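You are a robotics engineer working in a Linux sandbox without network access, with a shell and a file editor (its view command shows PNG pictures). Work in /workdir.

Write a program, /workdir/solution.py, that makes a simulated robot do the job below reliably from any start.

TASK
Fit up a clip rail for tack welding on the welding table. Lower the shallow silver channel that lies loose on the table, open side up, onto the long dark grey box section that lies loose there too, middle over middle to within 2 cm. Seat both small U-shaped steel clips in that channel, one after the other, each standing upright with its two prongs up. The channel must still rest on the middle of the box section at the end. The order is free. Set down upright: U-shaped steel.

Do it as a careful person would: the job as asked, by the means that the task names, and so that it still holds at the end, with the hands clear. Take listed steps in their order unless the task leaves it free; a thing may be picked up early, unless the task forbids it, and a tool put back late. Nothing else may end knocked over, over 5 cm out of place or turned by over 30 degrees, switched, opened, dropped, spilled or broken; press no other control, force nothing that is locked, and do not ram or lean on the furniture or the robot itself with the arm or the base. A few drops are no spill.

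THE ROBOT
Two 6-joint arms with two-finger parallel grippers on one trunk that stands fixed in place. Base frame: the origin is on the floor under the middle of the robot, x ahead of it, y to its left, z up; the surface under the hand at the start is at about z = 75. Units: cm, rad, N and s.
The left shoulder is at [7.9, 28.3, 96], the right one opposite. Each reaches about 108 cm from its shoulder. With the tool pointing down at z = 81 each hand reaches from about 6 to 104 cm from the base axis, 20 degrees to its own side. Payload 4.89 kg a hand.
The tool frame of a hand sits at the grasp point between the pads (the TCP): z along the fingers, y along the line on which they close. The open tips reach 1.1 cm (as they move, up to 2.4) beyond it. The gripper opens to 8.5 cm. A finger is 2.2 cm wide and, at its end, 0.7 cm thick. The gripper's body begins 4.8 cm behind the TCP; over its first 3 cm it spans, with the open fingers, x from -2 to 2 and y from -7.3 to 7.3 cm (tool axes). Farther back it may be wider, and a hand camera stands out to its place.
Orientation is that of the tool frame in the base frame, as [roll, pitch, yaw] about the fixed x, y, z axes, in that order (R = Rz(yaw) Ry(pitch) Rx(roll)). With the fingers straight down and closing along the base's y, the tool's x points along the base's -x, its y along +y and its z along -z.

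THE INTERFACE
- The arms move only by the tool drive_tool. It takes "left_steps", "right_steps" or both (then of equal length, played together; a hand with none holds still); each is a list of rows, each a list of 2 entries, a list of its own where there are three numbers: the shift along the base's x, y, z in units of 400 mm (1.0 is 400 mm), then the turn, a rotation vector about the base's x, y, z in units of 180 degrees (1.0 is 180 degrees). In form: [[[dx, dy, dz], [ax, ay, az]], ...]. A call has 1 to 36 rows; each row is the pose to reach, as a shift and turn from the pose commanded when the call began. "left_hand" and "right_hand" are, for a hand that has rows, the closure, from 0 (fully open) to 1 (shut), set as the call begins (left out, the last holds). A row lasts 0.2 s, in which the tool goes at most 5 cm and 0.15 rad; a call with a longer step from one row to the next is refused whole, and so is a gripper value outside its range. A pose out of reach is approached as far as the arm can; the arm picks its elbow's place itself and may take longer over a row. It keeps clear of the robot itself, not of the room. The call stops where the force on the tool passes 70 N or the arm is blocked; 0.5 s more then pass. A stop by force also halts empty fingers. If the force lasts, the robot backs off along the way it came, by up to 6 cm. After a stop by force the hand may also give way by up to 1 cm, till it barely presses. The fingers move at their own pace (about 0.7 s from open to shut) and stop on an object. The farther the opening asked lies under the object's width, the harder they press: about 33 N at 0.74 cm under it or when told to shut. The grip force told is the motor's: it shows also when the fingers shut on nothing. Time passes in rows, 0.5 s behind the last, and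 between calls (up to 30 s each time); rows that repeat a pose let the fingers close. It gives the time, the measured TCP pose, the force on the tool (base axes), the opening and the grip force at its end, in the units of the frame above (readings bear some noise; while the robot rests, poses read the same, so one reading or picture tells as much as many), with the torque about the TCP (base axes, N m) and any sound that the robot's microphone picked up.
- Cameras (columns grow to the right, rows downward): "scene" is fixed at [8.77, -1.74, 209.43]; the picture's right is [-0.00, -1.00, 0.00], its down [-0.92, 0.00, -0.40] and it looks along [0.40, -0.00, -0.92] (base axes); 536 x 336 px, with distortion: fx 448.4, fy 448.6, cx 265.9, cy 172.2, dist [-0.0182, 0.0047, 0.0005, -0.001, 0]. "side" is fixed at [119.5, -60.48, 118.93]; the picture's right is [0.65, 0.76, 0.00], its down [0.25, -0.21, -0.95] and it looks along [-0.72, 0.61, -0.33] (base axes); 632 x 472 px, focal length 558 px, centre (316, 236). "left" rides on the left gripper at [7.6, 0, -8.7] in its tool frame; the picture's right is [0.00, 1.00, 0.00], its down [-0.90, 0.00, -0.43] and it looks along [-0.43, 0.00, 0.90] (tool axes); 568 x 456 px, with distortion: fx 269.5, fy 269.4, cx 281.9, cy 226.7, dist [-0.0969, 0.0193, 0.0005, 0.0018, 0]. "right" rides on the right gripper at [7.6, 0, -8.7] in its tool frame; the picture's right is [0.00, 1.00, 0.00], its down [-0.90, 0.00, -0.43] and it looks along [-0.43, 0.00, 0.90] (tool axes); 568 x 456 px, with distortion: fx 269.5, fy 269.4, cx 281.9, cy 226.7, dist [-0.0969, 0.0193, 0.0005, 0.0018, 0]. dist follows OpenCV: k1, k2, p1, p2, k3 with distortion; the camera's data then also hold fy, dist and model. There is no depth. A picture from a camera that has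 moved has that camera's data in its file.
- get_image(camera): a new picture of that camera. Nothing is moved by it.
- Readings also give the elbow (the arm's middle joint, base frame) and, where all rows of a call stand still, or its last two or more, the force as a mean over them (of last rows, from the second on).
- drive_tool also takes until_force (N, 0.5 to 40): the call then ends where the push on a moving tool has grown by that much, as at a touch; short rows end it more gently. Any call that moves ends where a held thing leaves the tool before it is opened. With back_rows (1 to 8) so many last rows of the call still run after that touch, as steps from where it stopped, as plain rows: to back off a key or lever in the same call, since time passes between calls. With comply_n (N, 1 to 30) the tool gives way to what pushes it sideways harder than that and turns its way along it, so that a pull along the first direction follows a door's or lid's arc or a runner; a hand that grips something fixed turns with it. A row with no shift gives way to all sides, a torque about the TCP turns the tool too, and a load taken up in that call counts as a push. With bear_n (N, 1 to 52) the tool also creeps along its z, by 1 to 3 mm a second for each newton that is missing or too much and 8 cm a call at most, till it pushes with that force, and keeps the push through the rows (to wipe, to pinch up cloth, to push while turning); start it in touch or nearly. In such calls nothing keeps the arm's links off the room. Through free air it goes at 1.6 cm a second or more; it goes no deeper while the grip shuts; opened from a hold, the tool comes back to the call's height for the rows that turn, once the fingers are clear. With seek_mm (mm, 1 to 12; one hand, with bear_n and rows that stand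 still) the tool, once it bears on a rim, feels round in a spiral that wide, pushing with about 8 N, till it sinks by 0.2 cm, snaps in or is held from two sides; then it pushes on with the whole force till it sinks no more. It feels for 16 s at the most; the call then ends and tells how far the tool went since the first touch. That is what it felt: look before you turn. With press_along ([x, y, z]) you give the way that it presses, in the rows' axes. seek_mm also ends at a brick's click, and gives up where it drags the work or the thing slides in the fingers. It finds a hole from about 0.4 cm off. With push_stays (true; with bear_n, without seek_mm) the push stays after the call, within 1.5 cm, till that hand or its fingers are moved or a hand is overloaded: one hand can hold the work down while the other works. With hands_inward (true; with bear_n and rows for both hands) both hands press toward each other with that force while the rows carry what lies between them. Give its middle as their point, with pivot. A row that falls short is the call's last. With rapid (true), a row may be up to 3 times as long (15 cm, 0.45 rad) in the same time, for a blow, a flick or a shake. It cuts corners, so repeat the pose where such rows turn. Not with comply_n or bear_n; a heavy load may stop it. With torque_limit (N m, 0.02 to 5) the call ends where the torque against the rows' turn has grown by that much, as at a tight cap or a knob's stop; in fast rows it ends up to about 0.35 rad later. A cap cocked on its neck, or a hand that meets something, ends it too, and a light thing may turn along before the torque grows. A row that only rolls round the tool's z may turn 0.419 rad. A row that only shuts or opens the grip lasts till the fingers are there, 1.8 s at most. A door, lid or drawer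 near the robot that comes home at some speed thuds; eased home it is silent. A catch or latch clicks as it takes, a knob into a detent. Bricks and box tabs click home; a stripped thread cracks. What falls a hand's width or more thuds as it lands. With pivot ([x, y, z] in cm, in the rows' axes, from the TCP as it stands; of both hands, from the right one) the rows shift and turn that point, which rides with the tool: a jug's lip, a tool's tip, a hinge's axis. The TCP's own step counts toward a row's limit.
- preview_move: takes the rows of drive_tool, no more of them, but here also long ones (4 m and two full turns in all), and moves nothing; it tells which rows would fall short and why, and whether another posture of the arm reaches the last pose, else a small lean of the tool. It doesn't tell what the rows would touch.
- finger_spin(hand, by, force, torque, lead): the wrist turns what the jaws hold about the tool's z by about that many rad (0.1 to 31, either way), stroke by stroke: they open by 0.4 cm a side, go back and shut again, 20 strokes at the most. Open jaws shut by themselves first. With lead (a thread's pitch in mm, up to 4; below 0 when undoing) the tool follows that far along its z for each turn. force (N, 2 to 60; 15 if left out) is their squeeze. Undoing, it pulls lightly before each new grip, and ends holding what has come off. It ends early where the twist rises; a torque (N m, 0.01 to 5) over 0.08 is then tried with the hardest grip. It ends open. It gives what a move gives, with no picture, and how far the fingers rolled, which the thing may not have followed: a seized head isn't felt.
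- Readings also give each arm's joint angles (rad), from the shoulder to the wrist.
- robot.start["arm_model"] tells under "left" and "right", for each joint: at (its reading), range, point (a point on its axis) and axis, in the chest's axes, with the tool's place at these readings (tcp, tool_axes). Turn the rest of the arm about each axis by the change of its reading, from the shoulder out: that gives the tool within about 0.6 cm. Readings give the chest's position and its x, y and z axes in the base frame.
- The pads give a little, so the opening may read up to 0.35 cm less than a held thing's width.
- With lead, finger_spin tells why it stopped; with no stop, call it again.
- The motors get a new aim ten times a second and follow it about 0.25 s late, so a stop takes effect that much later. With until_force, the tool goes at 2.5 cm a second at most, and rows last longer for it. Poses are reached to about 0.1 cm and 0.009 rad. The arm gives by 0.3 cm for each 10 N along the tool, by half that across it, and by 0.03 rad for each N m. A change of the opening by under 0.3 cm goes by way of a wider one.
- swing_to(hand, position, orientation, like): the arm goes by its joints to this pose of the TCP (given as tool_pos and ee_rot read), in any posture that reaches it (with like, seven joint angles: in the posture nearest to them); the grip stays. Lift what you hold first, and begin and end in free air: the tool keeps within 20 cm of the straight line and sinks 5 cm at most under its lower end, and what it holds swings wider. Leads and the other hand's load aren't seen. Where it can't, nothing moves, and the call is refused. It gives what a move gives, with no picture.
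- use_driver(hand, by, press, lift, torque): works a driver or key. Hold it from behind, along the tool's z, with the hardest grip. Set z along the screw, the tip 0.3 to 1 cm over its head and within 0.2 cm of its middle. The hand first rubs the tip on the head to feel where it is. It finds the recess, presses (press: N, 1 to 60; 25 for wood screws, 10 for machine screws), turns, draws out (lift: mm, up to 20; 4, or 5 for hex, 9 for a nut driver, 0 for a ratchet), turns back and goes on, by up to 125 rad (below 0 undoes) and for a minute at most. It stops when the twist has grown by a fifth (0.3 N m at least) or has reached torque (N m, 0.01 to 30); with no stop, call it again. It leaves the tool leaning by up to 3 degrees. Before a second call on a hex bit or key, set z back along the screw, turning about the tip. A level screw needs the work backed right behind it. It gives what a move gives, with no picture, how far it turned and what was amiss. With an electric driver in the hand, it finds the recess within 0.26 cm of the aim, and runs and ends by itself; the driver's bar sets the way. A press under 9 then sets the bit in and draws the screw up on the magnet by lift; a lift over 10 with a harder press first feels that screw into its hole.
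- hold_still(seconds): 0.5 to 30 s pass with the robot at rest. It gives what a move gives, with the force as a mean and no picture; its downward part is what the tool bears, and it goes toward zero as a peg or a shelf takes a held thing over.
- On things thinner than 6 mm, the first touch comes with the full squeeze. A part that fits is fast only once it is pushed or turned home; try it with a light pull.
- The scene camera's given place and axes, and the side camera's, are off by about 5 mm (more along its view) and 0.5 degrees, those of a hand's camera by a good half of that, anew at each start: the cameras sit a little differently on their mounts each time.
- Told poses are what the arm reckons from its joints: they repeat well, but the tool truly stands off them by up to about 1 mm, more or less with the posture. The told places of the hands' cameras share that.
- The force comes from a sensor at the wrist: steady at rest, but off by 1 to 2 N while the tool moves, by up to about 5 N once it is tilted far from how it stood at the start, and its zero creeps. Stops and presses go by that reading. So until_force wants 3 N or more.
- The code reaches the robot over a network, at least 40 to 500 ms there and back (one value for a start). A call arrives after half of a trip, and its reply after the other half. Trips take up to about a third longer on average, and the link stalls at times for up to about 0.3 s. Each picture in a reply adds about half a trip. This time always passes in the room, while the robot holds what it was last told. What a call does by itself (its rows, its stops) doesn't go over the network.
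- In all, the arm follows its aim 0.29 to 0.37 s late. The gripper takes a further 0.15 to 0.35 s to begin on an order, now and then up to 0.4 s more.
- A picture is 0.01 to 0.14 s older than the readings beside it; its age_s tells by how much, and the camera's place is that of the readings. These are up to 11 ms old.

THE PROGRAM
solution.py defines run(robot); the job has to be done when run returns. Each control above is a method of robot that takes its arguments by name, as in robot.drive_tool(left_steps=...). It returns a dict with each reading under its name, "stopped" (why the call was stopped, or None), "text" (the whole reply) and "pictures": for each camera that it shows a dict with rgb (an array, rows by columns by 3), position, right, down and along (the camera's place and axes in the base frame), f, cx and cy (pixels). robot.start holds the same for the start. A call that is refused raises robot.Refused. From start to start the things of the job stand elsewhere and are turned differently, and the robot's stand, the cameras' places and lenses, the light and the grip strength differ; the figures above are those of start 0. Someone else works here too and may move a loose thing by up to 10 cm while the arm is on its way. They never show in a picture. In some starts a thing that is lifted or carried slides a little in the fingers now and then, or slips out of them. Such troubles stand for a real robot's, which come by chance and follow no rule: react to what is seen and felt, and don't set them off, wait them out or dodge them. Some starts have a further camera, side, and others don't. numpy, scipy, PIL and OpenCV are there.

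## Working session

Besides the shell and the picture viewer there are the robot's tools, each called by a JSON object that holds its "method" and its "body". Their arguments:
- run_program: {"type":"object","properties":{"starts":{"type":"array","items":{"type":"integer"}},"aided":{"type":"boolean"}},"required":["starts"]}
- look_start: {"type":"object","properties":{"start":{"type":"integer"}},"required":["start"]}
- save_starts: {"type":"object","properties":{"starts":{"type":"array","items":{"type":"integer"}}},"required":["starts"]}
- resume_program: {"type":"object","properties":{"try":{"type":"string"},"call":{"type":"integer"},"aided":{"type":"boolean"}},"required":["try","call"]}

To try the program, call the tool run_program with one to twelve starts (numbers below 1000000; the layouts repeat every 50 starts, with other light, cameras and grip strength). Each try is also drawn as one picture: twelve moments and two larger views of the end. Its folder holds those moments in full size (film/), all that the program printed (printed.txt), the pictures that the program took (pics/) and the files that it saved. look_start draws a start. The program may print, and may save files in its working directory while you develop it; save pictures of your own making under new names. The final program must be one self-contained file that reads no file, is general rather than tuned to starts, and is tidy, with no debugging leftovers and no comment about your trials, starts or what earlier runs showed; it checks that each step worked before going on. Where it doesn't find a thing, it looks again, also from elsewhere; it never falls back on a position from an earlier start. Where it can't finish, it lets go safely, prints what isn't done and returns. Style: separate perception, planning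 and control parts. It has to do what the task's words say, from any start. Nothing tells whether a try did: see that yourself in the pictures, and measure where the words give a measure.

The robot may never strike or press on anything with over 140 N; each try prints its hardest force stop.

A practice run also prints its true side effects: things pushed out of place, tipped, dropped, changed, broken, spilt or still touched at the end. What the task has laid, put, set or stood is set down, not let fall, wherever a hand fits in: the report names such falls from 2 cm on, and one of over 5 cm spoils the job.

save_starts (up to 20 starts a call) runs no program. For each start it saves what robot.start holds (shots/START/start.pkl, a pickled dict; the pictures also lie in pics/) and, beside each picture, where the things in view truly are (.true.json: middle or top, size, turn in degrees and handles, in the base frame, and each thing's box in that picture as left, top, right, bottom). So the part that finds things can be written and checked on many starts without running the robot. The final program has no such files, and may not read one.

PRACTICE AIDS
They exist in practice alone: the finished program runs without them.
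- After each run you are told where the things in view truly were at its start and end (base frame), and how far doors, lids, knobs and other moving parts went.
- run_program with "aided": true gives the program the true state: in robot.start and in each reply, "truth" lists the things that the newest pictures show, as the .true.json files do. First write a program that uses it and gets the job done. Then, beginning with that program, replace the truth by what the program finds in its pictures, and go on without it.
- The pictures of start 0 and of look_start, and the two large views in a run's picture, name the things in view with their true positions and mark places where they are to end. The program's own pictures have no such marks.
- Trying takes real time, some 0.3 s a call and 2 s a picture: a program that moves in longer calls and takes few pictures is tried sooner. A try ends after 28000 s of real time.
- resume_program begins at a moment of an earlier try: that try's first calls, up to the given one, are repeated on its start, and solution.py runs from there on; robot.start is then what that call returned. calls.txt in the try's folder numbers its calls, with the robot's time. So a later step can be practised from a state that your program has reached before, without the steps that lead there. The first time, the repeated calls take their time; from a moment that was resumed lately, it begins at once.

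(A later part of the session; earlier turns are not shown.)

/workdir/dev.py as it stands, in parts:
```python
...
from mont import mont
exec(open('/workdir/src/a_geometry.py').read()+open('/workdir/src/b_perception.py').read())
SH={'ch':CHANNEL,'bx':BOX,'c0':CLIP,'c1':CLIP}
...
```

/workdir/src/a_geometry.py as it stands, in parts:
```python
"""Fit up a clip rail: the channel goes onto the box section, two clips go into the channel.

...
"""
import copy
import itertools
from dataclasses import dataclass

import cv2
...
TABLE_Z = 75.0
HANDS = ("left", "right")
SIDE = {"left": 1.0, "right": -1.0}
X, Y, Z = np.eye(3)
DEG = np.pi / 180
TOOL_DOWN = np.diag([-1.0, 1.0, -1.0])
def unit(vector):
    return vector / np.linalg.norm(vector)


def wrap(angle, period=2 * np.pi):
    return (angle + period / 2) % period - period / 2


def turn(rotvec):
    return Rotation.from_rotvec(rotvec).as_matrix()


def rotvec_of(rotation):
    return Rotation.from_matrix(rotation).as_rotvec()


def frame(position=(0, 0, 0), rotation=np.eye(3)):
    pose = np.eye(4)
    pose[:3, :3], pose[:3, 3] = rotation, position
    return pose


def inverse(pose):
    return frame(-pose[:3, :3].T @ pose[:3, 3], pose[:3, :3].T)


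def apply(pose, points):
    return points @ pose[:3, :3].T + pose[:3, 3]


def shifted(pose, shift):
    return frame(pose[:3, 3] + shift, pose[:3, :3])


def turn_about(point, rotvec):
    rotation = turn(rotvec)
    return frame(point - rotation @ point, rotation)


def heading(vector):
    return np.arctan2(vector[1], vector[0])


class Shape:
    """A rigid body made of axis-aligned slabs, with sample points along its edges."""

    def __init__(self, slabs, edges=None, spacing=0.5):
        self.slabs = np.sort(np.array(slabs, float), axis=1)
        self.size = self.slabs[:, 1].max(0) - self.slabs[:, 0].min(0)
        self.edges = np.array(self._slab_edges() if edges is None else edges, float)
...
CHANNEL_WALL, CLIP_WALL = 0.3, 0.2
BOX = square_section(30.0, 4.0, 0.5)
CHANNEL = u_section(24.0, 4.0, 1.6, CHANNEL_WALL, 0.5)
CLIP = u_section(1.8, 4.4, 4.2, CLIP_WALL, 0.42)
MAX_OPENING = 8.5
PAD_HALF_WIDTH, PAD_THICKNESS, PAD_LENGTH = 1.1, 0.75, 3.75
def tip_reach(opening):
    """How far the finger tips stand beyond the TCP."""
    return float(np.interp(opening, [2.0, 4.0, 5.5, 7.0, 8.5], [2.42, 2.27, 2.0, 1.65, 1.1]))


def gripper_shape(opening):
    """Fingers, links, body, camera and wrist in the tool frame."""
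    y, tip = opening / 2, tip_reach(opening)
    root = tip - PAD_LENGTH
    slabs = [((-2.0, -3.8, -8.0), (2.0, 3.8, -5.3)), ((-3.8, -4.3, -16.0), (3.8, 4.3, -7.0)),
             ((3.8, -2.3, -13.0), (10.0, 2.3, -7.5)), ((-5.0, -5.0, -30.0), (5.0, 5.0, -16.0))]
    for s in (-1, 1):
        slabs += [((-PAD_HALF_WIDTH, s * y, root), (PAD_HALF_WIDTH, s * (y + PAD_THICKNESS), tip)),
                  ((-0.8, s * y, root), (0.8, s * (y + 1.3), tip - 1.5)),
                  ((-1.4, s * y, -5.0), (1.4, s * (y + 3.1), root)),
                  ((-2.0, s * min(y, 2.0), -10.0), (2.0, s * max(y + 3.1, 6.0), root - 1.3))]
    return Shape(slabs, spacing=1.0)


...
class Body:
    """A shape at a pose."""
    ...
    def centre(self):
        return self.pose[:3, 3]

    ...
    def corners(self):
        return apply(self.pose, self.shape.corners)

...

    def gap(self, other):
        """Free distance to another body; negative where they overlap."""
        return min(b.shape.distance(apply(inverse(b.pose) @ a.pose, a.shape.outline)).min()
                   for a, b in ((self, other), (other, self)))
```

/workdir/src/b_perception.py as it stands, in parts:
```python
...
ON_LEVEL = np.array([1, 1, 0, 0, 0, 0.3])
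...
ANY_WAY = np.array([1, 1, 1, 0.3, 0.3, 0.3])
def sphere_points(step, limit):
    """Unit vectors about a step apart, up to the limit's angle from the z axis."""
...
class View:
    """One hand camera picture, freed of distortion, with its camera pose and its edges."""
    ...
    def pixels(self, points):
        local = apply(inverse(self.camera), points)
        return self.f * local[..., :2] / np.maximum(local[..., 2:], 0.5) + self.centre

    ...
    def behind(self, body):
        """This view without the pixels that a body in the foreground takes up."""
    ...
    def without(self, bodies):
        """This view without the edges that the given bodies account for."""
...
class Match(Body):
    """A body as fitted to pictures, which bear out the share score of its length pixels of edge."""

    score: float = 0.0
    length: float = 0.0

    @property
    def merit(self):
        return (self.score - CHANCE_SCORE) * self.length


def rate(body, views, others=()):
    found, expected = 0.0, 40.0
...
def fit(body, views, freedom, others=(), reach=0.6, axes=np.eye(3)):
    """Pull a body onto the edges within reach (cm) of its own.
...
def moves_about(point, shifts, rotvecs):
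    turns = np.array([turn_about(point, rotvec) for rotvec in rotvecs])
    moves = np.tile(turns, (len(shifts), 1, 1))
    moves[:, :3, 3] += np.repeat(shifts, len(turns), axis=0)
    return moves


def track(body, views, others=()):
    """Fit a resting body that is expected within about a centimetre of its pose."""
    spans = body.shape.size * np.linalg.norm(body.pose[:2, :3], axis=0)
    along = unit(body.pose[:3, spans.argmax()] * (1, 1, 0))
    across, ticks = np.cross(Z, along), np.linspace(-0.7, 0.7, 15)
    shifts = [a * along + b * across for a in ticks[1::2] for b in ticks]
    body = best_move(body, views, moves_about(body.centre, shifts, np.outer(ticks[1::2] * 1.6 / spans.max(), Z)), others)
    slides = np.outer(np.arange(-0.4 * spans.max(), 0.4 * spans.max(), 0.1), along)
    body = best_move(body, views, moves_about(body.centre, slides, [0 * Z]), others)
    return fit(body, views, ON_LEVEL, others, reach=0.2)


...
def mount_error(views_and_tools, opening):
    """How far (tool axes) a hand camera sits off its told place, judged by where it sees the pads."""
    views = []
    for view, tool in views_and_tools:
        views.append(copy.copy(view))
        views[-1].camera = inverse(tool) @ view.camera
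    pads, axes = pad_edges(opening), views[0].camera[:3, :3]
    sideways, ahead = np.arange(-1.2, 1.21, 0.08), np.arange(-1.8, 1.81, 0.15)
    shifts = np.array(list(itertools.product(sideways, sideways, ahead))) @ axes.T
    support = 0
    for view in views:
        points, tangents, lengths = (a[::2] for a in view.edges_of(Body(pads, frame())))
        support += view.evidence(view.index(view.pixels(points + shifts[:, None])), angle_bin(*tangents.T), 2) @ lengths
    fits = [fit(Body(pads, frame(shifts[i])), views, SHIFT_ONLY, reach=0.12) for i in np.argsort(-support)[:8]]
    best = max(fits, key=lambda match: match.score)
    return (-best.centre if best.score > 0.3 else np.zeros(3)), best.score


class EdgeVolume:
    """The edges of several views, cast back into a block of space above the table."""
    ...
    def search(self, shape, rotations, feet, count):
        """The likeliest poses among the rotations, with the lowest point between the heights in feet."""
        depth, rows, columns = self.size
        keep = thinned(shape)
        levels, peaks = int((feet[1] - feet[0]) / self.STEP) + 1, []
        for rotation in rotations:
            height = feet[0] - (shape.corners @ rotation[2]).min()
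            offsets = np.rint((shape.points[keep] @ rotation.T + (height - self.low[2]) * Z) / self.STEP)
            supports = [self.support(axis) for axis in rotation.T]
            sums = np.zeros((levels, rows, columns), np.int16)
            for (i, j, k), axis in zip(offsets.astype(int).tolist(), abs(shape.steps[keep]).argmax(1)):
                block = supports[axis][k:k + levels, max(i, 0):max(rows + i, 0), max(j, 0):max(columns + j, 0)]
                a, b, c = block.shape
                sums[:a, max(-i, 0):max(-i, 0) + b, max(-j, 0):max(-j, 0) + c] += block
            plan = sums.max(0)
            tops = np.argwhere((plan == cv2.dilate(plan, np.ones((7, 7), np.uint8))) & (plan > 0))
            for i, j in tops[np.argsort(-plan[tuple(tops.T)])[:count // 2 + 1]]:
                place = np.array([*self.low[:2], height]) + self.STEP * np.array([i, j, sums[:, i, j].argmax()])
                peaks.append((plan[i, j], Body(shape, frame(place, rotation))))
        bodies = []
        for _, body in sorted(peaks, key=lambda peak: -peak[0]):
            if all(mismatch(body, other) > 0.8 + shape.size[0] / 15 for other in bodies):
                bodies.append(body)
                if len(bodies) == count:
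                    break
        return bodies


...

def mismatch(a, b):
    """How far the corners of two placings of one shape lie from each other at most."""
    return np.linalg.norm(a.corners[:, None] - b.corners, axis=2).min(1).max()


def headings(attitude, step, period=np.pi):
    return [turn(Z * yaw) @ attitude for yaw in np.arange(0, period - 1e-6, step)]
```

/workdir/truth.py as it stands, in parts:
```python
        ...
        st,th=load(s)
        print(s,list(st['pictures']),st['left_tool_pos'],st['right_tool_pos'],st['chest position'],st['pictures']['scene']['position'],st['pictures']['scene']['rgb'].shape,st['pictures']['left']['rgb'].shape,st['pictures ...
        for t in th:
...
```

View /workdir/v/clutter.png

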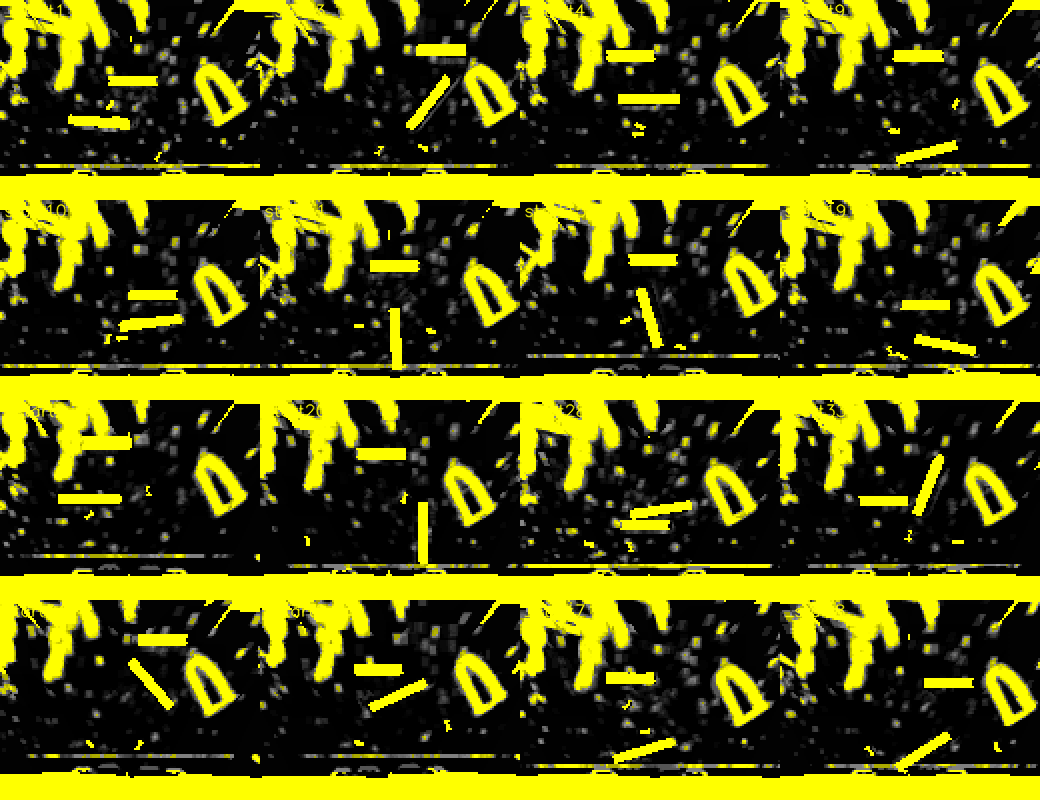

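```bash
cd /workdir && python3 - <<'EOF'
import re
p='src/a_geometry.py'; s=open(p).read()
s=s.replace("import copy\nimport itertools\n","import copy\nimport functools\nimport itertools\n")
s=s.replace('''SIDE = {"left": 1.0, "right": -1.0}
''','''SIDE = {"left": 1.0, "right": -1.0}
OTHER = {"left": "right", "right": "left"}
''')
s=s.replace('''def heading(vector):
    return np.arctan2(vector[1], vector[0])
''','''def heading(vector):
    return np.arctan2(vector[1], vector[0])


def swing(a, b):
    """Rotation vector of the shortest turn from one unit vector to another."""
    axis = np.cross(a, b)
    sine = np.linalg.norm(axis)
    return axis * np.arctan2(sine, a @ b) / max(sine, 1e-9)
''')
s=s.replace("def gripper_shape(opening):","@functools.lru_cache(maxsize=None)\ndef gripper_shape(opening):")
s=s.replace('''    @property
    def foot(self):''','''    @property
    def outline(self):
        return apply(self.pose, self.shape.outline)

    @property
    def foot(self):''')
s=s.replace('''    def gap(self, other):
        """Free distance to another body; negative where they overlap."""
        return min(b.shape.distance(apply(inverse(b.pose) @ a.pose, a.shape.outline)).min()
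                   for a, b in ((self, other), (other, self)))
''','''    def gap(self, other):
        """Free distance to another body; negative where they overlap."""
        return min(b.shape.distance(apply(inverse(b.pose), a.outline)).min()
                   for a, b in ((self, other), (other, self)))

    def mismatch(self, other):
        """How far the corners of two placings of one shape lie from each other at most."""
        return np.linalg.norm(self.corners[:, None] - other.corners, axis=2).min(1).max()

    def laid(self, up, level):
        """This body turned so that its own axis up points upward, with its foot at a level."""
        rotation = turn(swing(self.pose[:3, :3] @ up, Z)) @ self.pose[:3, :3]
        return Body(self.shape, frame((*self.centre[:2], level + abs(up) @ self.shape.size / 2), rotation))
''')
open(p,'w').write(s)
p='src/b_perception.py'; s=open(p).read()
s=s.replace('''def mismatch(a, b):
    """How far the corners of two placings of one shape lie from each other at most."""
    return np.linalg.norm(a.corners[:, None] - b.corners, axis=2).min(1).max()


''','')
s=s.replace("mismatch(body, other)","body.mismatch(other)")
s=s.replace('''    slides = np.outer(np.arange(-0.4 * spans.max(), 0.4 * spans.max(), 0.1), along)
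    body = best_move(body, views, moves_about(body.centre, slides, [0 * Z]), others)
''','')
open(p,'w').write(s)
EOF
cat > src/b_scene.py <<'EOF'

TABLE_LOW, TABLE_HIGH = np.array([28.0, -60.0]), np.array([122.0, 60.0])
CELL = 0.5
CLUTTER_HEIGHT = 4.0
STRAY = 12.0
UPS = (Z, X, -X, Y, -Y, -Z)
YAW_STEP = {BOX: 2 * DEG, CHANNEL: 2.5 * DEG, CLIP: 11.25 * DEG}
LOOK_ALIKE_TURNS = {BOX: (), CHANNEL: (np.pi,), CLIP: (np.pi / 2, np.pi, -np.pi / 2)}
MIN_SCORE = 0.22


def toppled_rotations(shape):
    """The ways in which a part may come to lie after a fall."""
    if shape is CLIP:
        attitudes = [turn(swing(up, Z)) for up in sphere_points(15 * DEG, 170 * DEG) if up @ (1e-3, 1, 0) > 0]
        return [r for attitude in attitudes + [turn(X * np.pi)] for r in headings(attitude, 15 * DEG, 2 * np.pi)]
    angles = [(0, roll) for roll in range(30, 360, 30)] + list(itertools.product(range(-21, 22, 3), (-15, 0, 15)))
    attitudes = [turn(Y * pitch * DEG) @ turn(X * roll * DEG) for pitch, roll in angles]
    return [r for attitude in attitudes for r in headings(attitude, 3 * DEG)] if shape is CHANNEL else []


def cells(points):
    """Indices of points in the maps of the table."""
    index = (np.clip(points[..., :2], TABLE_LOW, TABLE_HIGH - CELL) - TABLE_LOW) / CELL
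    return tuple(np.rint(index).astype(np.int32).T)


def widened(plan, margin):
    span = 2 * int(round(margin / CELL)) + 1
    return cv2.dilate(plan, cv2.getStructuringElement(cv2.MORPH_ELLIPSE, (span, span)))


def footprint(body):
    plan = np.zeros(np.rint((TABLE_HIGH - TABLE_LOW) / CELL).astype(int), np.uint8)
    return cv2.fillConvexPoly(plan, cv2.convexHull(np.column_stack(cells(body.corners)[::-1])), 1)


def find_clutter(views, parts):
    """Map of where the views show other things than bare table and the parts."""
    ticks = [np.arange(a, b, CELL) for a, b in zip(TABLE_LOW, TABLE_HIGH)]
    grid = np.stack(np.meshgrid(*ticks, TABLE_Z + 1, indexing="ij"), -1)[:, :, 0]
    busy = seen = 0.01
    for view in views:
        view = functools.reduce(View.behind, parts, view)
        index = view.index(view.pixels(grid))
        density = 19 * cv2.blur((view.strength > 0.75) * view.clear.astype(np.float32), (19, 19))
        busy = busy + (view.clear * np.minimum(density, 1)).ravel()[index]
        seen = seen + view.clear.ravel()[index]
    clutter = (busy > 0.6 * seen).astype(np.uint8)
    for part in parts:
        clutter &= 1 - widened(footprint(part), 2.0)
    _, labels, stats, _ = cv2.connectedComponentsWithStats(clutter)
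    return clutter * (stats[:, cv2.CC_STAT_AREA] * CELL ** 2 > 35)[labels]


@dataclass(eq=False)
class Part(Body):
    """A piece of the job where it was last seen or left; found tells whether that still holds."""

    name: str = ""
    found: bool = False


class Scene:
    """What is known of the table: the four parts and the clutter around them."""

    def __init__(self):
        self.box, self.channel = Part(BOX, None, "box section"), Part(CHANNEL, None, "channel")
        self.clips = [Part(CLIP, None, "clip"), Part(CLIP, None, "clip")]
        self.parts = [self.box, self.channel, *self.clips]
        self.clutter = None

    def others(self, *parts):
        return [part for part in self.parts if part.found and part not in parts]

    def load(self, part):
        """A part and those that ride on it."""
        later = self.parts[self.parts.index(part) + 1:] if part.shape is not CLIP else []
        return [part] + [other for other in later if other.found and other.foot > part.foot + 0.15
                         and part.gap(other) < 0.5]

    def relief(self, ignored, margin):
        """Map of the heights of what stands on the table, widened by a margin."""
        relief = np.float32(TABLE_Z) + np.float32(CLUTTER_HEIGHT) * self.clutter
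        for part in self.parts:
            if part.pose is not None and part not in ignored:
                plan = footprint(part) if part.found else widened(footprint(part), STRAY)
                relief = np.maximum(relief, np.float32(part.top) * plan)
        return widened(relief, margin)

    def channel_is_centred(self):
        if not (self.box.found and self.channel.found):
            return False
        pose = inverse(self.box.pose) @ self.channel.pose
        return (abs(pose[0, 3]) < 1.2 and abs(pose[1, 3]) < 0.8 and abs(pose[1, 0]) < 5 * DEG
                and self.channel.tilt < 5 * DEG and abs(self.channel.foot - self.box.top) < 0.5)

    def is_seated(self, clip):
        if not (clip.found and self.channel.found):
            return False
        x, y, _ = apply(inverse(self.channel.pose), clip.centre)
        return (abs(x) < (CHANNEL.size[0] - CLIP.size[1]) / 2 and abs(y) < 1.2 and clip.tilt < 8 * DEG
                and abs(clip.foot - self.channel.foot - CHANNEL_WALL) < 0.5)

    def survey(self, views):
        """Find the parts upright on the table, in views that cover all of it."""
        for part in self.parts:
            search = Search(self, part, views, TABLE_LOW, TABLE_HIGH, TABLE_Z, TABLE_Z + part.shape.size[2])
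            search.on_level(np.eye(3), TABLE_Z, 30 if part.shape is CLIP else 8)
            search.conclude()
        self.clutter = find_clutter(views, self.others())

    def confirm(self, part, views):
        """Find a part where it is expected, or shifted from there on the same level."""
        radius = STRAY + part.shape.size.max() / 2
        search = Search(self, part, views, part.centre[:2] - radius, part.centre[:2] + radius, part.foot, part.top)
        search.as_expected()
        search.on_level(part.pose[:3, :3], part.foot, 8)
        return search.conclude()

    def examine(self, part, views, place):
        """Find a part around a place, however it lies, in close views from several sides."""
        radius = STRAY + 4 + part.shape.size.max() / 2
        search = Search(self, part, views, place[:2] - radius, place[:2] + radius, TABLE_Z, TABLE_Z + 10.5)
        if part.pose is not None:
            search.as_expected()
        search.in_space(headings(np.eye(3), YAW_STEP[part.shape]), 0.0 if part.shape is BOX else 6.0)
        if not search.is_as_expected():
            search.in_space(toppled_rotations(part.shape), 6.0 if part.shape is CLIP else 0.5)
        return search.conclude()


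class Search:
    """The rival explanations of where one part lies within a block of space."""

    def __init__(self, scene, part, views, low, high, bottom, top):
        self.scene, self.part, self.others = scene, part, scene.others(part)
        flush = [other for other in self.others if CLIP not in (part.shape, other.shape)
                 and part.pose is not None and part.gap(other) < 0.3]
        self.views = [view.without([other for other in self.others if other not in flush]) for view in views]
        self.volume = EdgeVolume(self.views, (*low, bottom), (*high, top))
        self.expected, self.matches = None, []

    def as_expected(self):
        self.expected = track(self.part, self.views, self.others)
        self.matches.append(self.expected)

    def on_level(self, attitude, level, count):
        shape = self.part.shape
        rotations = headings(attitude, YAW_STEP[shape], np.pi if attitude[2, 2] > 0.999 else 2 * np.pi)
        bodies = self.volume.search(shape, rotations, (level, level), count)
        self._admit([fit(body, self.views, ON_LEVEL, self.others) for body in bodies])

    def in_space(self, rotations, rise):
        shape = self.part.shape
        self._admit([self._settle(body) for body in self.volume.search(shape, rotations, (TABLE_Z, TABLE_Z + rise), 16)])
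        leaders = sorted(self.matches, key=self._rank)[-3:]
        self._admit([self._settle(Body(shape, match.pose @ frame(rotation=turn(X * angle))))
                     for match in leaders for angle in LOOK_ALIKE_TURNS[shape]])

    def is_as_expected(self):
        best = self._best()
        return best is not None and best is self.expected

    def conclude(self):
        """Take the best explanation as the part's pose, if it is good enough."""
        best, part = self._best(), self.part
        part.found = best is not None
        if part.found:
            poses = (best.pose, best.pose @ frame(rotation=turn(Z * np.pi)))
            part.pose = best.pose if part.pose is None else min(poses, key=lambda p: np.linalg.norm(p - part.pose))
        return part.found

    def _rank(self, match):
        return match.merit * (1.2 if match is self.expected else 1.0)

    def _best(self):
        return max((match for match in self.matches if match.score > MIN_SCORE), key=self._rank, default=None)

    def _admit(self, matches):
        """Keep the matches that rest on something and sink into nothing."""
        for match in matches:
            gap = min((match.gap(other) for other in self.others), default=np.inf)
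            flat = abs(match.pose[2, :3]).max() > 0.9999 and abs(match.foot - TABLE_Z) < 0.1
            propped = gap < 0.6 or not flat and self.scene.clutter[cells(match.corners)].any()
            if gap > -0.7 and match.foot > TABLE_Z - 0.6 and (flat or propped):
                self.matches.append(match)

    def _settle(self, body):
        """Fit a body freely, then flat on the nearest support if that explains the edges as well."""
        if body.shape is BOX:
            return fit(body, self.views, ON_LEVEL, self.others)
        free = fit(body, self.views, ANY_WAY, self.others)
        up = max(UPS, key=lambda axis: free.pose[2, :3] @ axis)
        levels = [TABLE_Z] + [other.centre[2] + top for other in self.others for top in other.shape.slabs[:, 1, 2]]
        flat = min((free.laid(up, level) for level in levels), key=free.mismatch)
        if flat.mismatch(free) < 1.0:
            flat = fit(flat, self.views, ON_LEVEL, self.others, reach=0.4)
            if flat.score > 0.85 * free.score or flat.mismatch(free) < 0.4:
                return flat
        return free

EOF
cat > src/c_planning.py <<'EOF'

# ---------------------------------------------------------------------------------------------
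# Planning
# ---------------------------------------------------------------------------------------------

CLEARANCE = 2.5
SLOT = 4.5
ARM_SPACING = 31.0
HIGH_Z = 104.0
CAMERA_PLACE, CAMERA_PITCH = np.array([7.6, 0.0, -8.7]), 21 * DEG
HALF_TURN = frame(rotation=turn(Z * np.pi))
LEANS = np.array([0, 15, -15, 30, -30, 45, -45, 60, -60]) * DEG
ROLLS = np.arange(0, 49, 8) * DEG


def pointing(position, yaw=0.0, lean=0.0):
    """A tool pose with the camera facing along yaw and the fingers leaning that way."""
    return frame(position, turn(Z * yaw) @ turn(-Y * lean) @ TOOL_DOWN)


def backed(tool, distance):
    return tool @ frame(-distance * Z)


class Arm:
    """The reach of one arm with its elbow up, measured from the robot's arm model."""

    def __init__(self, hand, start):
        model, self.side = start["arm_model"][hand], SIDE[hand]
        points, tcp = np.array(model["point"]), np.array(model["tcp"])
        across, along = np.array(model["axis"][1]), np.array(model["tool_axes"][2])
        self.base = points[0] + start["chest position"]
        self.length = sum(np.linalg.norm(np.cross(points[i] - points[3], across)) for i in (1, 4))
        self.offset = (points[5] - points[0]) @ across
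        self.wrist = np.linalg.norm(np.cross(tcp - points[5], along))
        self.hand = (tcp - points[5]) @ along
        self.roll_limit = model["range"][6][1] - 12 * DEG

    def posture(self, tool):
        """The arm's bearing, its stretch, the roll of its last joint and the height of its wrist."""
        x, y, z = tool[:3, 3] - self.hand * tool[:3, 2] - self.base
        radius = np.sqrt(max(x * x + y * y - self.offset ** 2, 1.0))
        bearing = np.arctan2(y, x) - np.arctan2(self.offset, radius)
        ahead = np.cos(bearing) * X + np.sin(bearing) * Y
        pitch = np.arctan2(tool[:3, 2] @ ahead, -tool[2, 2])
        link = np.cos(pitch) * ahead + np.sin(pitch) * Z
        rise = z - self.wrist * np.sin(pitch)
        stretch = np.hypot(radius - self.wrist * np.cos(pitch), rise)
        return bearing, stretch, np.arctan2(-link @ tool[:3, 1], -link @ tool[:3, 0]), self.base[2] + rise

    def strain(self, tool, spare=0.0):
        """How awkward a tool pose is; infinite where it is out of reach."""
        _, stretch, roll, wrist_z = self.posture(tool)
        slack, crossing = self.length - 1.3 - spare - stretch, spare - self.side * tool[1, 3]
        if slack < 0 or stretch < 22 or abs(roll) > self.roll_limit or wrist_z < TABLE_Z + 12 or crossing > 36:
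            return np.inf
        return 0.25 * abs(roll) + 0.1 * max(4 - slack, 0) + 0.02 * max(crossing, 0)

    def nearest(self, tool):
        """A tool pose, drawn in toward the shoulder as far as the arm's length demands."""
        bearing, stretch, _, _ = self.posture(tool)
        return shifted(tool, turn(Z * bearing) @ X * min(self.length - 0.8 - stretch, 0))

    def angles(self, tool):
        """A tool's lean about x and y, and its yaw as wound on the last joint."""
        lean = swing(-Z, tool[:3, 2])
        bearing, _, roll, _ = self.posture(tool)
        yaw = heading(turn(-lean) @ -tool[:3, 0])
        return np.array([*lean[:2], bearing + roll + wrap(yaw - bearing - roll)])

    def between(self, start, goal, step):
        """Poses from start to goal that turn the way which the last joint allows."""
        a, b = (np.concatenate([pose[:3, 3], self.angles(pose)]) for pose in (start, goal))
        count = int(max(np.linalg.norm((b - a)[:3]) / step, np.linalg.norm((b - a)[3:]) / 0.115)) + 2
        return [frame(row[:3], turn((*row[3:5], 0)) @ turn(Z * row[5]) @ TOOL_DOWN) for row in np.linspace(a, b, count)]


@dataclass
class Hold:
    """A place to grip a shape: the pads close along axis on point, their tips up to depth beyond it."""

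    point: tuple
    axis: np.ndarray
    width: float
    depth: float
    cost: float

    @property
    def is_pinch(self):
        return self.width < 1


HOLDS = {
    BOX: [Hold((0, 0, 0), Y, BOX.size[1], 1.2, 0.0)],
    CHANNEL: [Hold((x, 0, 0), Y, CHANNEL.size[1], 0.62, abs(x)) for x in (0, -2, 2)]
    + [Hold((x, s * (CHANNEL.size[1] - CHANNEL_WALL) / 2, 0), Y, CHANNEL_WALL, 0.35, 5 + abs(x))
       for x in (0, -4, 4) for s in (-1, 1)],
    CLIP: [Hold((0, 0, 0), Y, CLIP.size[1], depth, 1.7 - depth) for depth in (1.7, 0.8, 0.0)]
    + [Hold((0, s * 1.6, z), X, CLIP.size[0], depth, cost - depth)
       for s in (-1, 1) for z, cost in ((-1.5, 3.5), (0.5, 4.0)) for depth in (1.2, 0.5)],
}


@dataclass(eq=False)
class Bite:
    """A grasp: the tool's pose in the part's frame as the fingers close, and once they hold."""

    take: np.ndarray
    held: np.ndarray
    width: float
    cost: float

    @property
    def opening(self):
        return self.width + 1.8


@dataclass(eq=False)
class Move:
    """A part, the hand and grasp that take it, and the pose that it is brought to."""

    part: Part
    hand: str
    bite: Bite
    goal: np.ndarray
    is_final: bool = False

    @property
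    def take(self):
        return self.part.pose @ self.bite.take

    @property
    def put(self):
        return self.goal @ self.bite.held

    @property
    def poised(self):
        """The tool pose on the way in at which the tips are just short of the part."""
        points = apply(inverse(self.bite.take), self.part.shape.outline)
        return backed(self.take, tip_reach(self.bite.opening) - points[abs(points[:, 0]) < 3, 2].min() + 1.0)


def bites(shape, ups, pinches):
    """The grasps that come from above and keep off the support, for each of the upward directions."""
    found = []
    for hold, sign, lean in itertools.product(HOLDS[shape], (1, -1), LEANS):
        y = sign * hold.axis
        if abs(ups[0] @ y) > 0.85 or hold.is_pinch and not (pinches and ups[0][2] > 0.9):
            continue
        z = turn(y * lean) @ unit(y * (ups[0] @ y) - ups[0])
        if max(z @ up for up in ups) > -np.cos(62 * DEG):
            continue
        tip, span = tip_reach(hold.width), hold.width / 2 + PAD_THICKNESS
        tool = frame(hold.point + (hold.depth - tip) * z, np.column_stack([np.cross(y, z), y, z]))
        tips = apply(tool, np.array(list(itertools.product((-PAD_HALF_WIDTH, PAD_HALF_WIDTH), (-span, span), [tip]))))
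        room = 0.2 + hold.is_pinch * (hold.width - 0.05)
        back = max(0, *(((shape.corners @ up).min() + room - (tips @ up).min()) / -(z @ up) for up in ups))
        if back > hold.depth + 0.5:
            continue
        tool, cost = backed(tool, back), hold.cost + sum(np.arccos(min(-z @ up, 1)) for up in ups)
        for roll in ROLLS if hold.is_pinch else [0.0]:
            # A wall that is pinched askew rolls the part on its edge into line with the fingers.
            rolling = turn_about(hold.point - Z * shape.size[2] / 2, -X * roll * np.sign(hold.point[1]))
            take = shifted(rolling @ tool, Z * max(0, 1.75 * np.sin(roll) - 0.2))
            found.append(Bite(take, inverse(rolling) @ take, hold.width, cost + 2 * roll))
    return sorted(found, key=lambda bite: bite.cost)


class Planner:
    """Chooses grasps, places, routes and viewpoints from what the scene holds."""

    def __init__(self, start, scene):
        self.arms = {hand: Arm(hand, start) for hand in HANDS}
        self.scene = scene
        self.failed_takes = []

    def final_poses(self, part):
        """Where a part is to end, as (cost, pose)."""
        box, channel = self.scene.box, self.scene.channel
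        if part is channel:
            poses = [(0.0, shifted(box.pose, Z * (BOX.size[2] + CHANNEL.size[2]) / 2))]
        else:
            rise, poses = (CLIP.size[2] - CHANNEL.size[2]) / 2 + CHANNEL_WALL, []
            mates = self.scene.others(box, channel, part)
            for x in np.array([-1, 1, -1.7, 1.7, 0]) * SLOT:
                body = Body(CLIP, channel.pose @ frame((x, 0, rise), turn(Z * np.pi / 2)))
                if all(body.gap(mate) > 2.5 for mate in mates):
                    in_the_way = sum(x * apply(inverse(channel.pose), mate.centre)[0] > 0 for mate in mates)
                    poses.append((0.4 * in_the_way + abs(abs(x) - SLOT), body.pose))
        return [(cost, pose @ flip) for cost, pose in poses for flip in (frame(), HALF_TURN)]

    def free_spots(self, part, up, suits):
        """The nearest poses on bare table, with an axis of the part upward, that suit; as (cost, pose)."""
        relief = self.scene.relief(self.scene.load(part), 5.0 if part.shape is CLIP else 2.5)
        laid, spots = part.laid(up, TABLE_Z), []
        for yaw in np.arange(-180, 180, 45 if part.shape is CLIP else 15) * DEG:
            rotation = turn(Z * yaw) @ laid.pose[:3, :3]
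            outline = part.shape.outline[::7] @ rotation.T
            for place in itertools.product(np.arange(54, 100, 2.0), np.arange(-32, 33, 2.0), laid.centre[2:]):
                if relief[cells(outline + place)].max() <= TABLE_Z:
                    way = np.linalg.norm(place - laid.centre) + abs(yaw) * part.shape.size[0] / 2
                    spots.append((0.1 * way, frame(place, rotation)))
        spots.sort(key=lambda spot: spot[0])
        return list(itertools.islice((spot for spot in spots if suits(spot[1])), 40))

    def next_move(self, part):
        """The move that brings a part to its end, or else one step nearer to that."""
        finals = self.final_poses(part)
        move = self.best_move(part, finals, self.grips(part, Z, pinches=False))
        if move:
            move.is_final = True
            return move
        last_grips = self.last_grips(part, finals)
        if not last_grips:
            box = self.scene.box
            return self.best_move(box, self.free_spots(box, Z, self.is_handy), self.grips(box, Z))

        def leads_on(pose):
            return any(self.arms[hand].strain(pose @ flip @ bite.take, spare=1.5) < np.inf
                       for hand, bite in last_grips for flip in (frame(), HALF_TURN))

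        for up in UPS if part.shape is CLIP else [Z]:
            grips = self.grips(part, up)
            move = grips and self.best_move(part, self.free_spots(part, up, leads_on if up is Z else self.is_handy), grips)
            if move:
                return move
        return None

    def is_handy(self, pose):
        return all(arm.strain(pointing(pose[:3, 3]), spare=3.0) < np.inf for arm in self.arms.values())

    def grips(self, part, up, pinches=True):
        """The ways to take a part where it lies, for setting it down with an axis up; as (cost, hand, bite)."""
        grips, load = [], self.scene.load(part)
        for bite in bites(part.shape, (part.pose[2, :3], up), pinches):
            tool = part.pose @ bite.take
            strains = {hand: arm.strain(tool) for hand, arm in self.arms.items()}
            if min(strains.values()) < np.inf:
                cost = bite.cost + self.crowding(tool, bite, load)
                cost += 2 * sum(np.linalg.norm((tool - failed) * (1, 1, 1, 0.3)) < 0.5 for failed in self.failed_takes)
                grips += [(cost + strain, hand, bite) for hand, strain in strains.items() if cost + strain < np.inf]
        return grips

    def last_grips(self, part, finals):
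        """The best few pairs of hand and grasp that can set an upright part at its end."""
        grips = []
        for bite, hand in itertools.product(bites(part.shape, (Z, Z), pinches=False), HANDS):
            if grips and bite.cost > grips[0][1].cost + 0.1:
                break
            if self.best_move(part, finals, [(0.0, hand, bite)]):
                grips.append((hand, bite))
        return grips

    def best_move(self, part, goals, grips):
        """The cheapest pairing of a grip with a goal that the hand reaches and has room at."""
        options, load = [], self.scene.load(part)
        for grip_cost, hand, bite in sorted(grips, key=lambda grip: grip[0])[:150]:
            arm = self.arms[hand]
            roll = arm.posture(part.pose @ bite.take)[2]
            for goal_cost, goal in goals:
                move = Move(part, hand, bite, goal)
                strain = arm.strain(move.put)
                if strain < np.inf:
                    options.append((grip_cost + goal_cost + strain + 0.2 * abs(arm.posture(move.put)[2] - roll), move))
        least, best = np.inf, None
        for cost, move in sorted(options, key=lambda option: option[0]):
            if cost >= least:
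                break
            cost += self.crowding(move.put, move.bite, load)
            if cost < least:
                least, best = cost, move
        return best

    def crowding(self, tool, bite, load):
        """How tight the open hand's way in to a pose is; infinite where it would touch something."""
        hands = [Body(gripper_shape(bite.opening), backed(tool, back)) for back in (0.0, 2.0, 4.5)]
        gap = min((hand.gap(other) for other in self.scene.others(*load) for hand in hands
                   if other.shape.distance(apply(inverse(other.pose), hand.centre)[None]) < 16), default=np.inf)
        if gap < 0.1 or hands[0].foot < TABLE_Z + 0.05:
            return np.inf
        low = hands[0].outline[hands[0].outline[:, 2] < TABLE_Z + CLUTTER_HEIGHT]
        return 0.5 * max(1.0 - gap, 0) + 3 * max(0.35 - gap, 0) + 2.0 * self.scene.clutter[cells(low)].any()

    def route(self, hand, start, goal, opening, load=(), lift=CLEARANCE):
        """Tool poses from above start to above goal that keep the hand and its load clear of the rest.

        An empty hand keeps to the straight line where it can; a load stays as low as it can.
        """
        arm, relief = self.arms[hand], self.scene.relief(load, 2.0)
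        ceiling = relief + np.where(relief > TABLE_Z, CLEARANCE, lift)
        points = np.vstack([gripper_shape(opening).outline] + [apply(inverse(start), part.outline) for part in load])
        path = arm.between(start, goal, 2.0 if load else 4.0)
        needs = np.array([pose[2, 3] + (ceiling[cells(apply(pose, points))] - apply(pose, points)[:, 2]).max()
                          for pose in path])
        order = np.arange(len(path))
        heights = (needs - 2.0 * np.maximum(abs(order[:, None] - order) - 1, 0)).max(1)
        rises = heights - [pose[2, 3] for pose in path]
        return [arm.nearest(shifted(pose, Z * (rise if load else max(rise, 0)))) for pose, rise in zip(path, rises)]

    def survey_stations(self):
        """Poses of both hands from which their cameras cover the table."""
        return [{hand: pointing((x, y * SIDE[hand], HIGH_Z), lean=lean * DEG) for hand in HANDS}
                for x, y, lean in ((56, 34, 0), (58, 15, 0), (80, 17, 10))]

    def search_places(self, part):
        """Where to look for a missing part: where it was, then all over the table."""
        places = [np.array([x, y, TABLE_Z + 2]) for x in (50, 74, 98) for y in (-13, 13, -39, 39)]
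        if part.pose is None:
            return places
        last = np.array([*part.centre[:2], TABLE_Z + 3])
        return [last] + sorted(places, key=lambda place: np.linalg.norm(place - last))

    def stand_by(self, hand, busy_poses):
        """A pose for the idle hand, aside from the other's poses, with its camera on the box section."""
        side = SIDE[hand]
        reach = max(side * backed(pose, back)[1, 3] for pose in busy_poses for back in (0, 25))
        place = np.array([46.0, side * max(36.0, reach + ARM_SPACING), HIGH_Z])
        if self.scene.box.pose is None:
            return pointing(place)
        sight = self.scene.box.centre - place
        slant = np.arctan2(np.hypot(*sight[:2]) + CAMERA_PLACE[0], -sight[2] - CAMERA_PLACE[2])
        return pointing(place, heading(sight), min(slant - CAMERA_PITCH, 40 * DEG))

    def viewpoint(self, hand, place, yaw):
        """The closest tool pose in reach whose camera faces a place along yaw."""
        for slant, distance in ((33 * DEG, 24), (48 * DEG, 28), (58 * DEG, 38)):
            eye = place + distance * turn(Z * yaw) @ turn(-Y * slant) @ Z
            tool = pointing(eye, yaw, slant - CAMERA_PITCH) @ frame(-CAMERA_PLACE)
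            if self.arms[hand].strain(tool) < np.inf:
                return tool
        return None

    def tours(self, place):
        """Rounds of close looks at a place, as (hand, poses): from the near side, then from the far side."""
        hand = "left" if place[1] > 0 else "right"
        arm, box = self.arms[hand], self.scene.box
        yaw = heading(place - arm.base)
        if box.pose is not None and np.linalg.norm(box.centre - place) < BOX.size[0]:
            yaw += np.clip(wrap(heading(box.pose[:3, 1]) - yaw, np.pi), -40 * DEG, 40 * DEG)
        for turns in ((-55, 0, 55), (-125, 125)):
            poses = [self.viewpoint(hand, place, yaw + angle * DEG) for angle in turns]
            yield hand, sorted((pose for pose in poses if pose is not None), key=lambda pose: arm.posture(pose)[2])

EOF
cat > src/d_control.py <<'EOF'

# ---------------------------------------------------------------------------------------------
# Control
# ---------------------------------------------------------------------------------------------

ROW_SHIFT, ROW_TURN, ROWS_PER_CALL = 4.6, 0.135, 22
TOUCH_FORCE = 6.0


class Setback(Exception):
    """A step did not go as planned; the job has to look and plan again."""


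def separation(a, b):
    """Distance and angle between two poses."""
    return np.linalg.norm(a[:3, 3] - b[:3, 3]), np.linalg.norm(rotvec_of(a[:3, :3] @ b[:3, :3].T))


def subdivided(start, path, step):
    """A path with poses put in so that each is one row from the last."""
    poses = []
    for a, b in zip([start] + path, path):
        shift, rotvec = b[:3, 3] - a[:3, 3], rotvec_of(b[:3, :3] @ a[:3, :3].T)
        count = int(max(np.linalg.norm(shift) / step, np.linalg.norm(rotvec) / ROW_TURN)) + 1
        poses += [frame(a[:3, 3] + share * shift, turn(share * rotvec) @ a[:3, :3])
                  for share in np.arange(1, count + 1) / count]
    return poses


class Hands:
    """The two hands: their motions, their grips and their cameras."""

    def __init__(self, robot):
        self.robot, self.readings = robot, robot.start
        self.mount_errors = {hand: np.zeros(3) for hand in HANDS}

    def pose(self, hand):
        rotation = Rotation.from_euler("xyz", self.readings[f"{hand}_ee_rot"]).as_matrix()
        return frame(self.readings[f"{hand}_tool_pos"], rotation)

    def opening(self, hand):
        return round(float(np.clip(self.readings[f"{hand}_opening"], 0, MAX_OPENING)), 1)

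    def holds(self, hand, width):
        return max(width - 0.5, 0.15) < self.opening(hand) < width + 0.5

    def picture(self, hand):
        return View(self.robot.get_image(camera=hand)["pictures"][hand]), self.pose(hand)

    def corrected(self, hand, view, tool):
        """A view with its camera's true place, less what the fingers hide."""
        view.camera = shifted(view.camera, tool[:3, :3] @ self.mount_errors[hand])
        return view.behind(Body(gripper_shape(self.opening(hand)), tool))

    def look(self, hand):
        other = Body(gripper_shape(self.opening(OTHER[hand])), self.pose(OTHER[hand]))
        return self.corrected(hand, *self.picture(hand)).behind(other)

    def _drive(self, paths, opening, **options):
        """One call of the drive; tells whether it ran to its end."""
        for hand, path in paths.items():
            start = self.pose(hand)
            options[f"{hand}_steps"] = [[((pose[:3, 3] - start[:3, 3]) / 40).tolist(),
                                         (rotvec_of(pose[:3, :3] @ start[:3, :3].T) / np.pi).tolist()] for pose in path]
            if opening is not None:
                options[f"{hand}_hand"] = float(np.clip(1 - opening / MAX_OPENING, 0, 1))
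        try:
            self.readings = self.robot.drive_tool(**options)
        except self.robot.Refused as refusal:
            raise Setback(f"a move was refused ({refusal})") from refusal
        return not self.readings["stopped"]

    def follow(self, paths, opening=None, step=ROW_SHIFT):
        """Take one hand or both along paths through free air."""
        rows = {hand: subdivided(self.pose(hand), path, step) for hand, path in paths.items()}
        count = max(map(len, rows.values())) + 1
        rows = {hand: path + path[-1:] * (count - len(path)) for hand, path in rows.items()}
        for indices in np.array_split(np.arange(count), -(-count // ROWS_PER_CALL)):
            leg = {hand: [path[i] for i in indices] for hand, path in rows.items()}
            if not self._drive(leg, opening):
                raise Setback(self.readings["stopped"])
            for hand, path in leg.items():
                distance, angle = separation(self.pose(hand), path[-1])
                if distance > 1.0 or angle > 0.06:
                    raise Setback(f"the {hand} hand fell short of its pose")

    def feel_to(self, hand, goal, step):
        """Move straight to a pose, but only up to a touch; tells whether there was one."""
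        path = subdivided(self.pose(hand), [goal], max(step, separation(self.pose(hand), goal)[0] / 30))
        return not self._drive({hand: path}, None, until_force=TOUCH_FORCE)

    def grip(self, hand, opening):
        self._drive({hand: [self.pose(hand)]}, opening)

EOF
cat > src/e_job.py <<'EOF'

# ---------------------------------------------------------------------------------------------
# The job
# ---------------------------------------------------------------------------------------------

MAX_STEPS = 40
HOVER = 12.0


class Job:
    """Looks, moves one part, checks the result, and so on until the rail is fitted up."""

    def __init__(self, robot):
        self.hands, self.scene = Hands(robot), Scene()
        self.planner = Planner(robot.start, self.scene)
        self.abandoned = []
        self.inspected = False

    def run(self):
        for _ in range(MAX_STEPS):
            try:
                if not self.step():
                    break
            except Setback as setback:
                print(f"Looking again: {setback}.")
        self.report()

    def step(self):
        """Do the next thing that is needed; tells whether there was one."""
        scene = self.scene
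        parts = [part for part in scene.parts if part not in self.abandoned]
        missing = [part for part in parts if not part.found]
        loose = [clip for clip in scene.clips if clip in parts and not scene.is_seated(clip)]
        if scene.clutter is None:
            self.survey()
        elif scene.box not in parts or scene.channel not in parts:
            return False
        elif missing:
            self.seek(missing[0])
        elif not scene.channel_is_centred():
            self.transfer(scene.channel)
        elif not self.inspected:
            self.inspect()
        elif loose:
            self.transfer(min(loose, key=scene.channel.gap))
        else:
            return False
        return True

    def report(self):
        undone = [f"a {part.name} was not found" for part in self.scene.parts if not part.found]
        if not self.scene.channel_is_centred():
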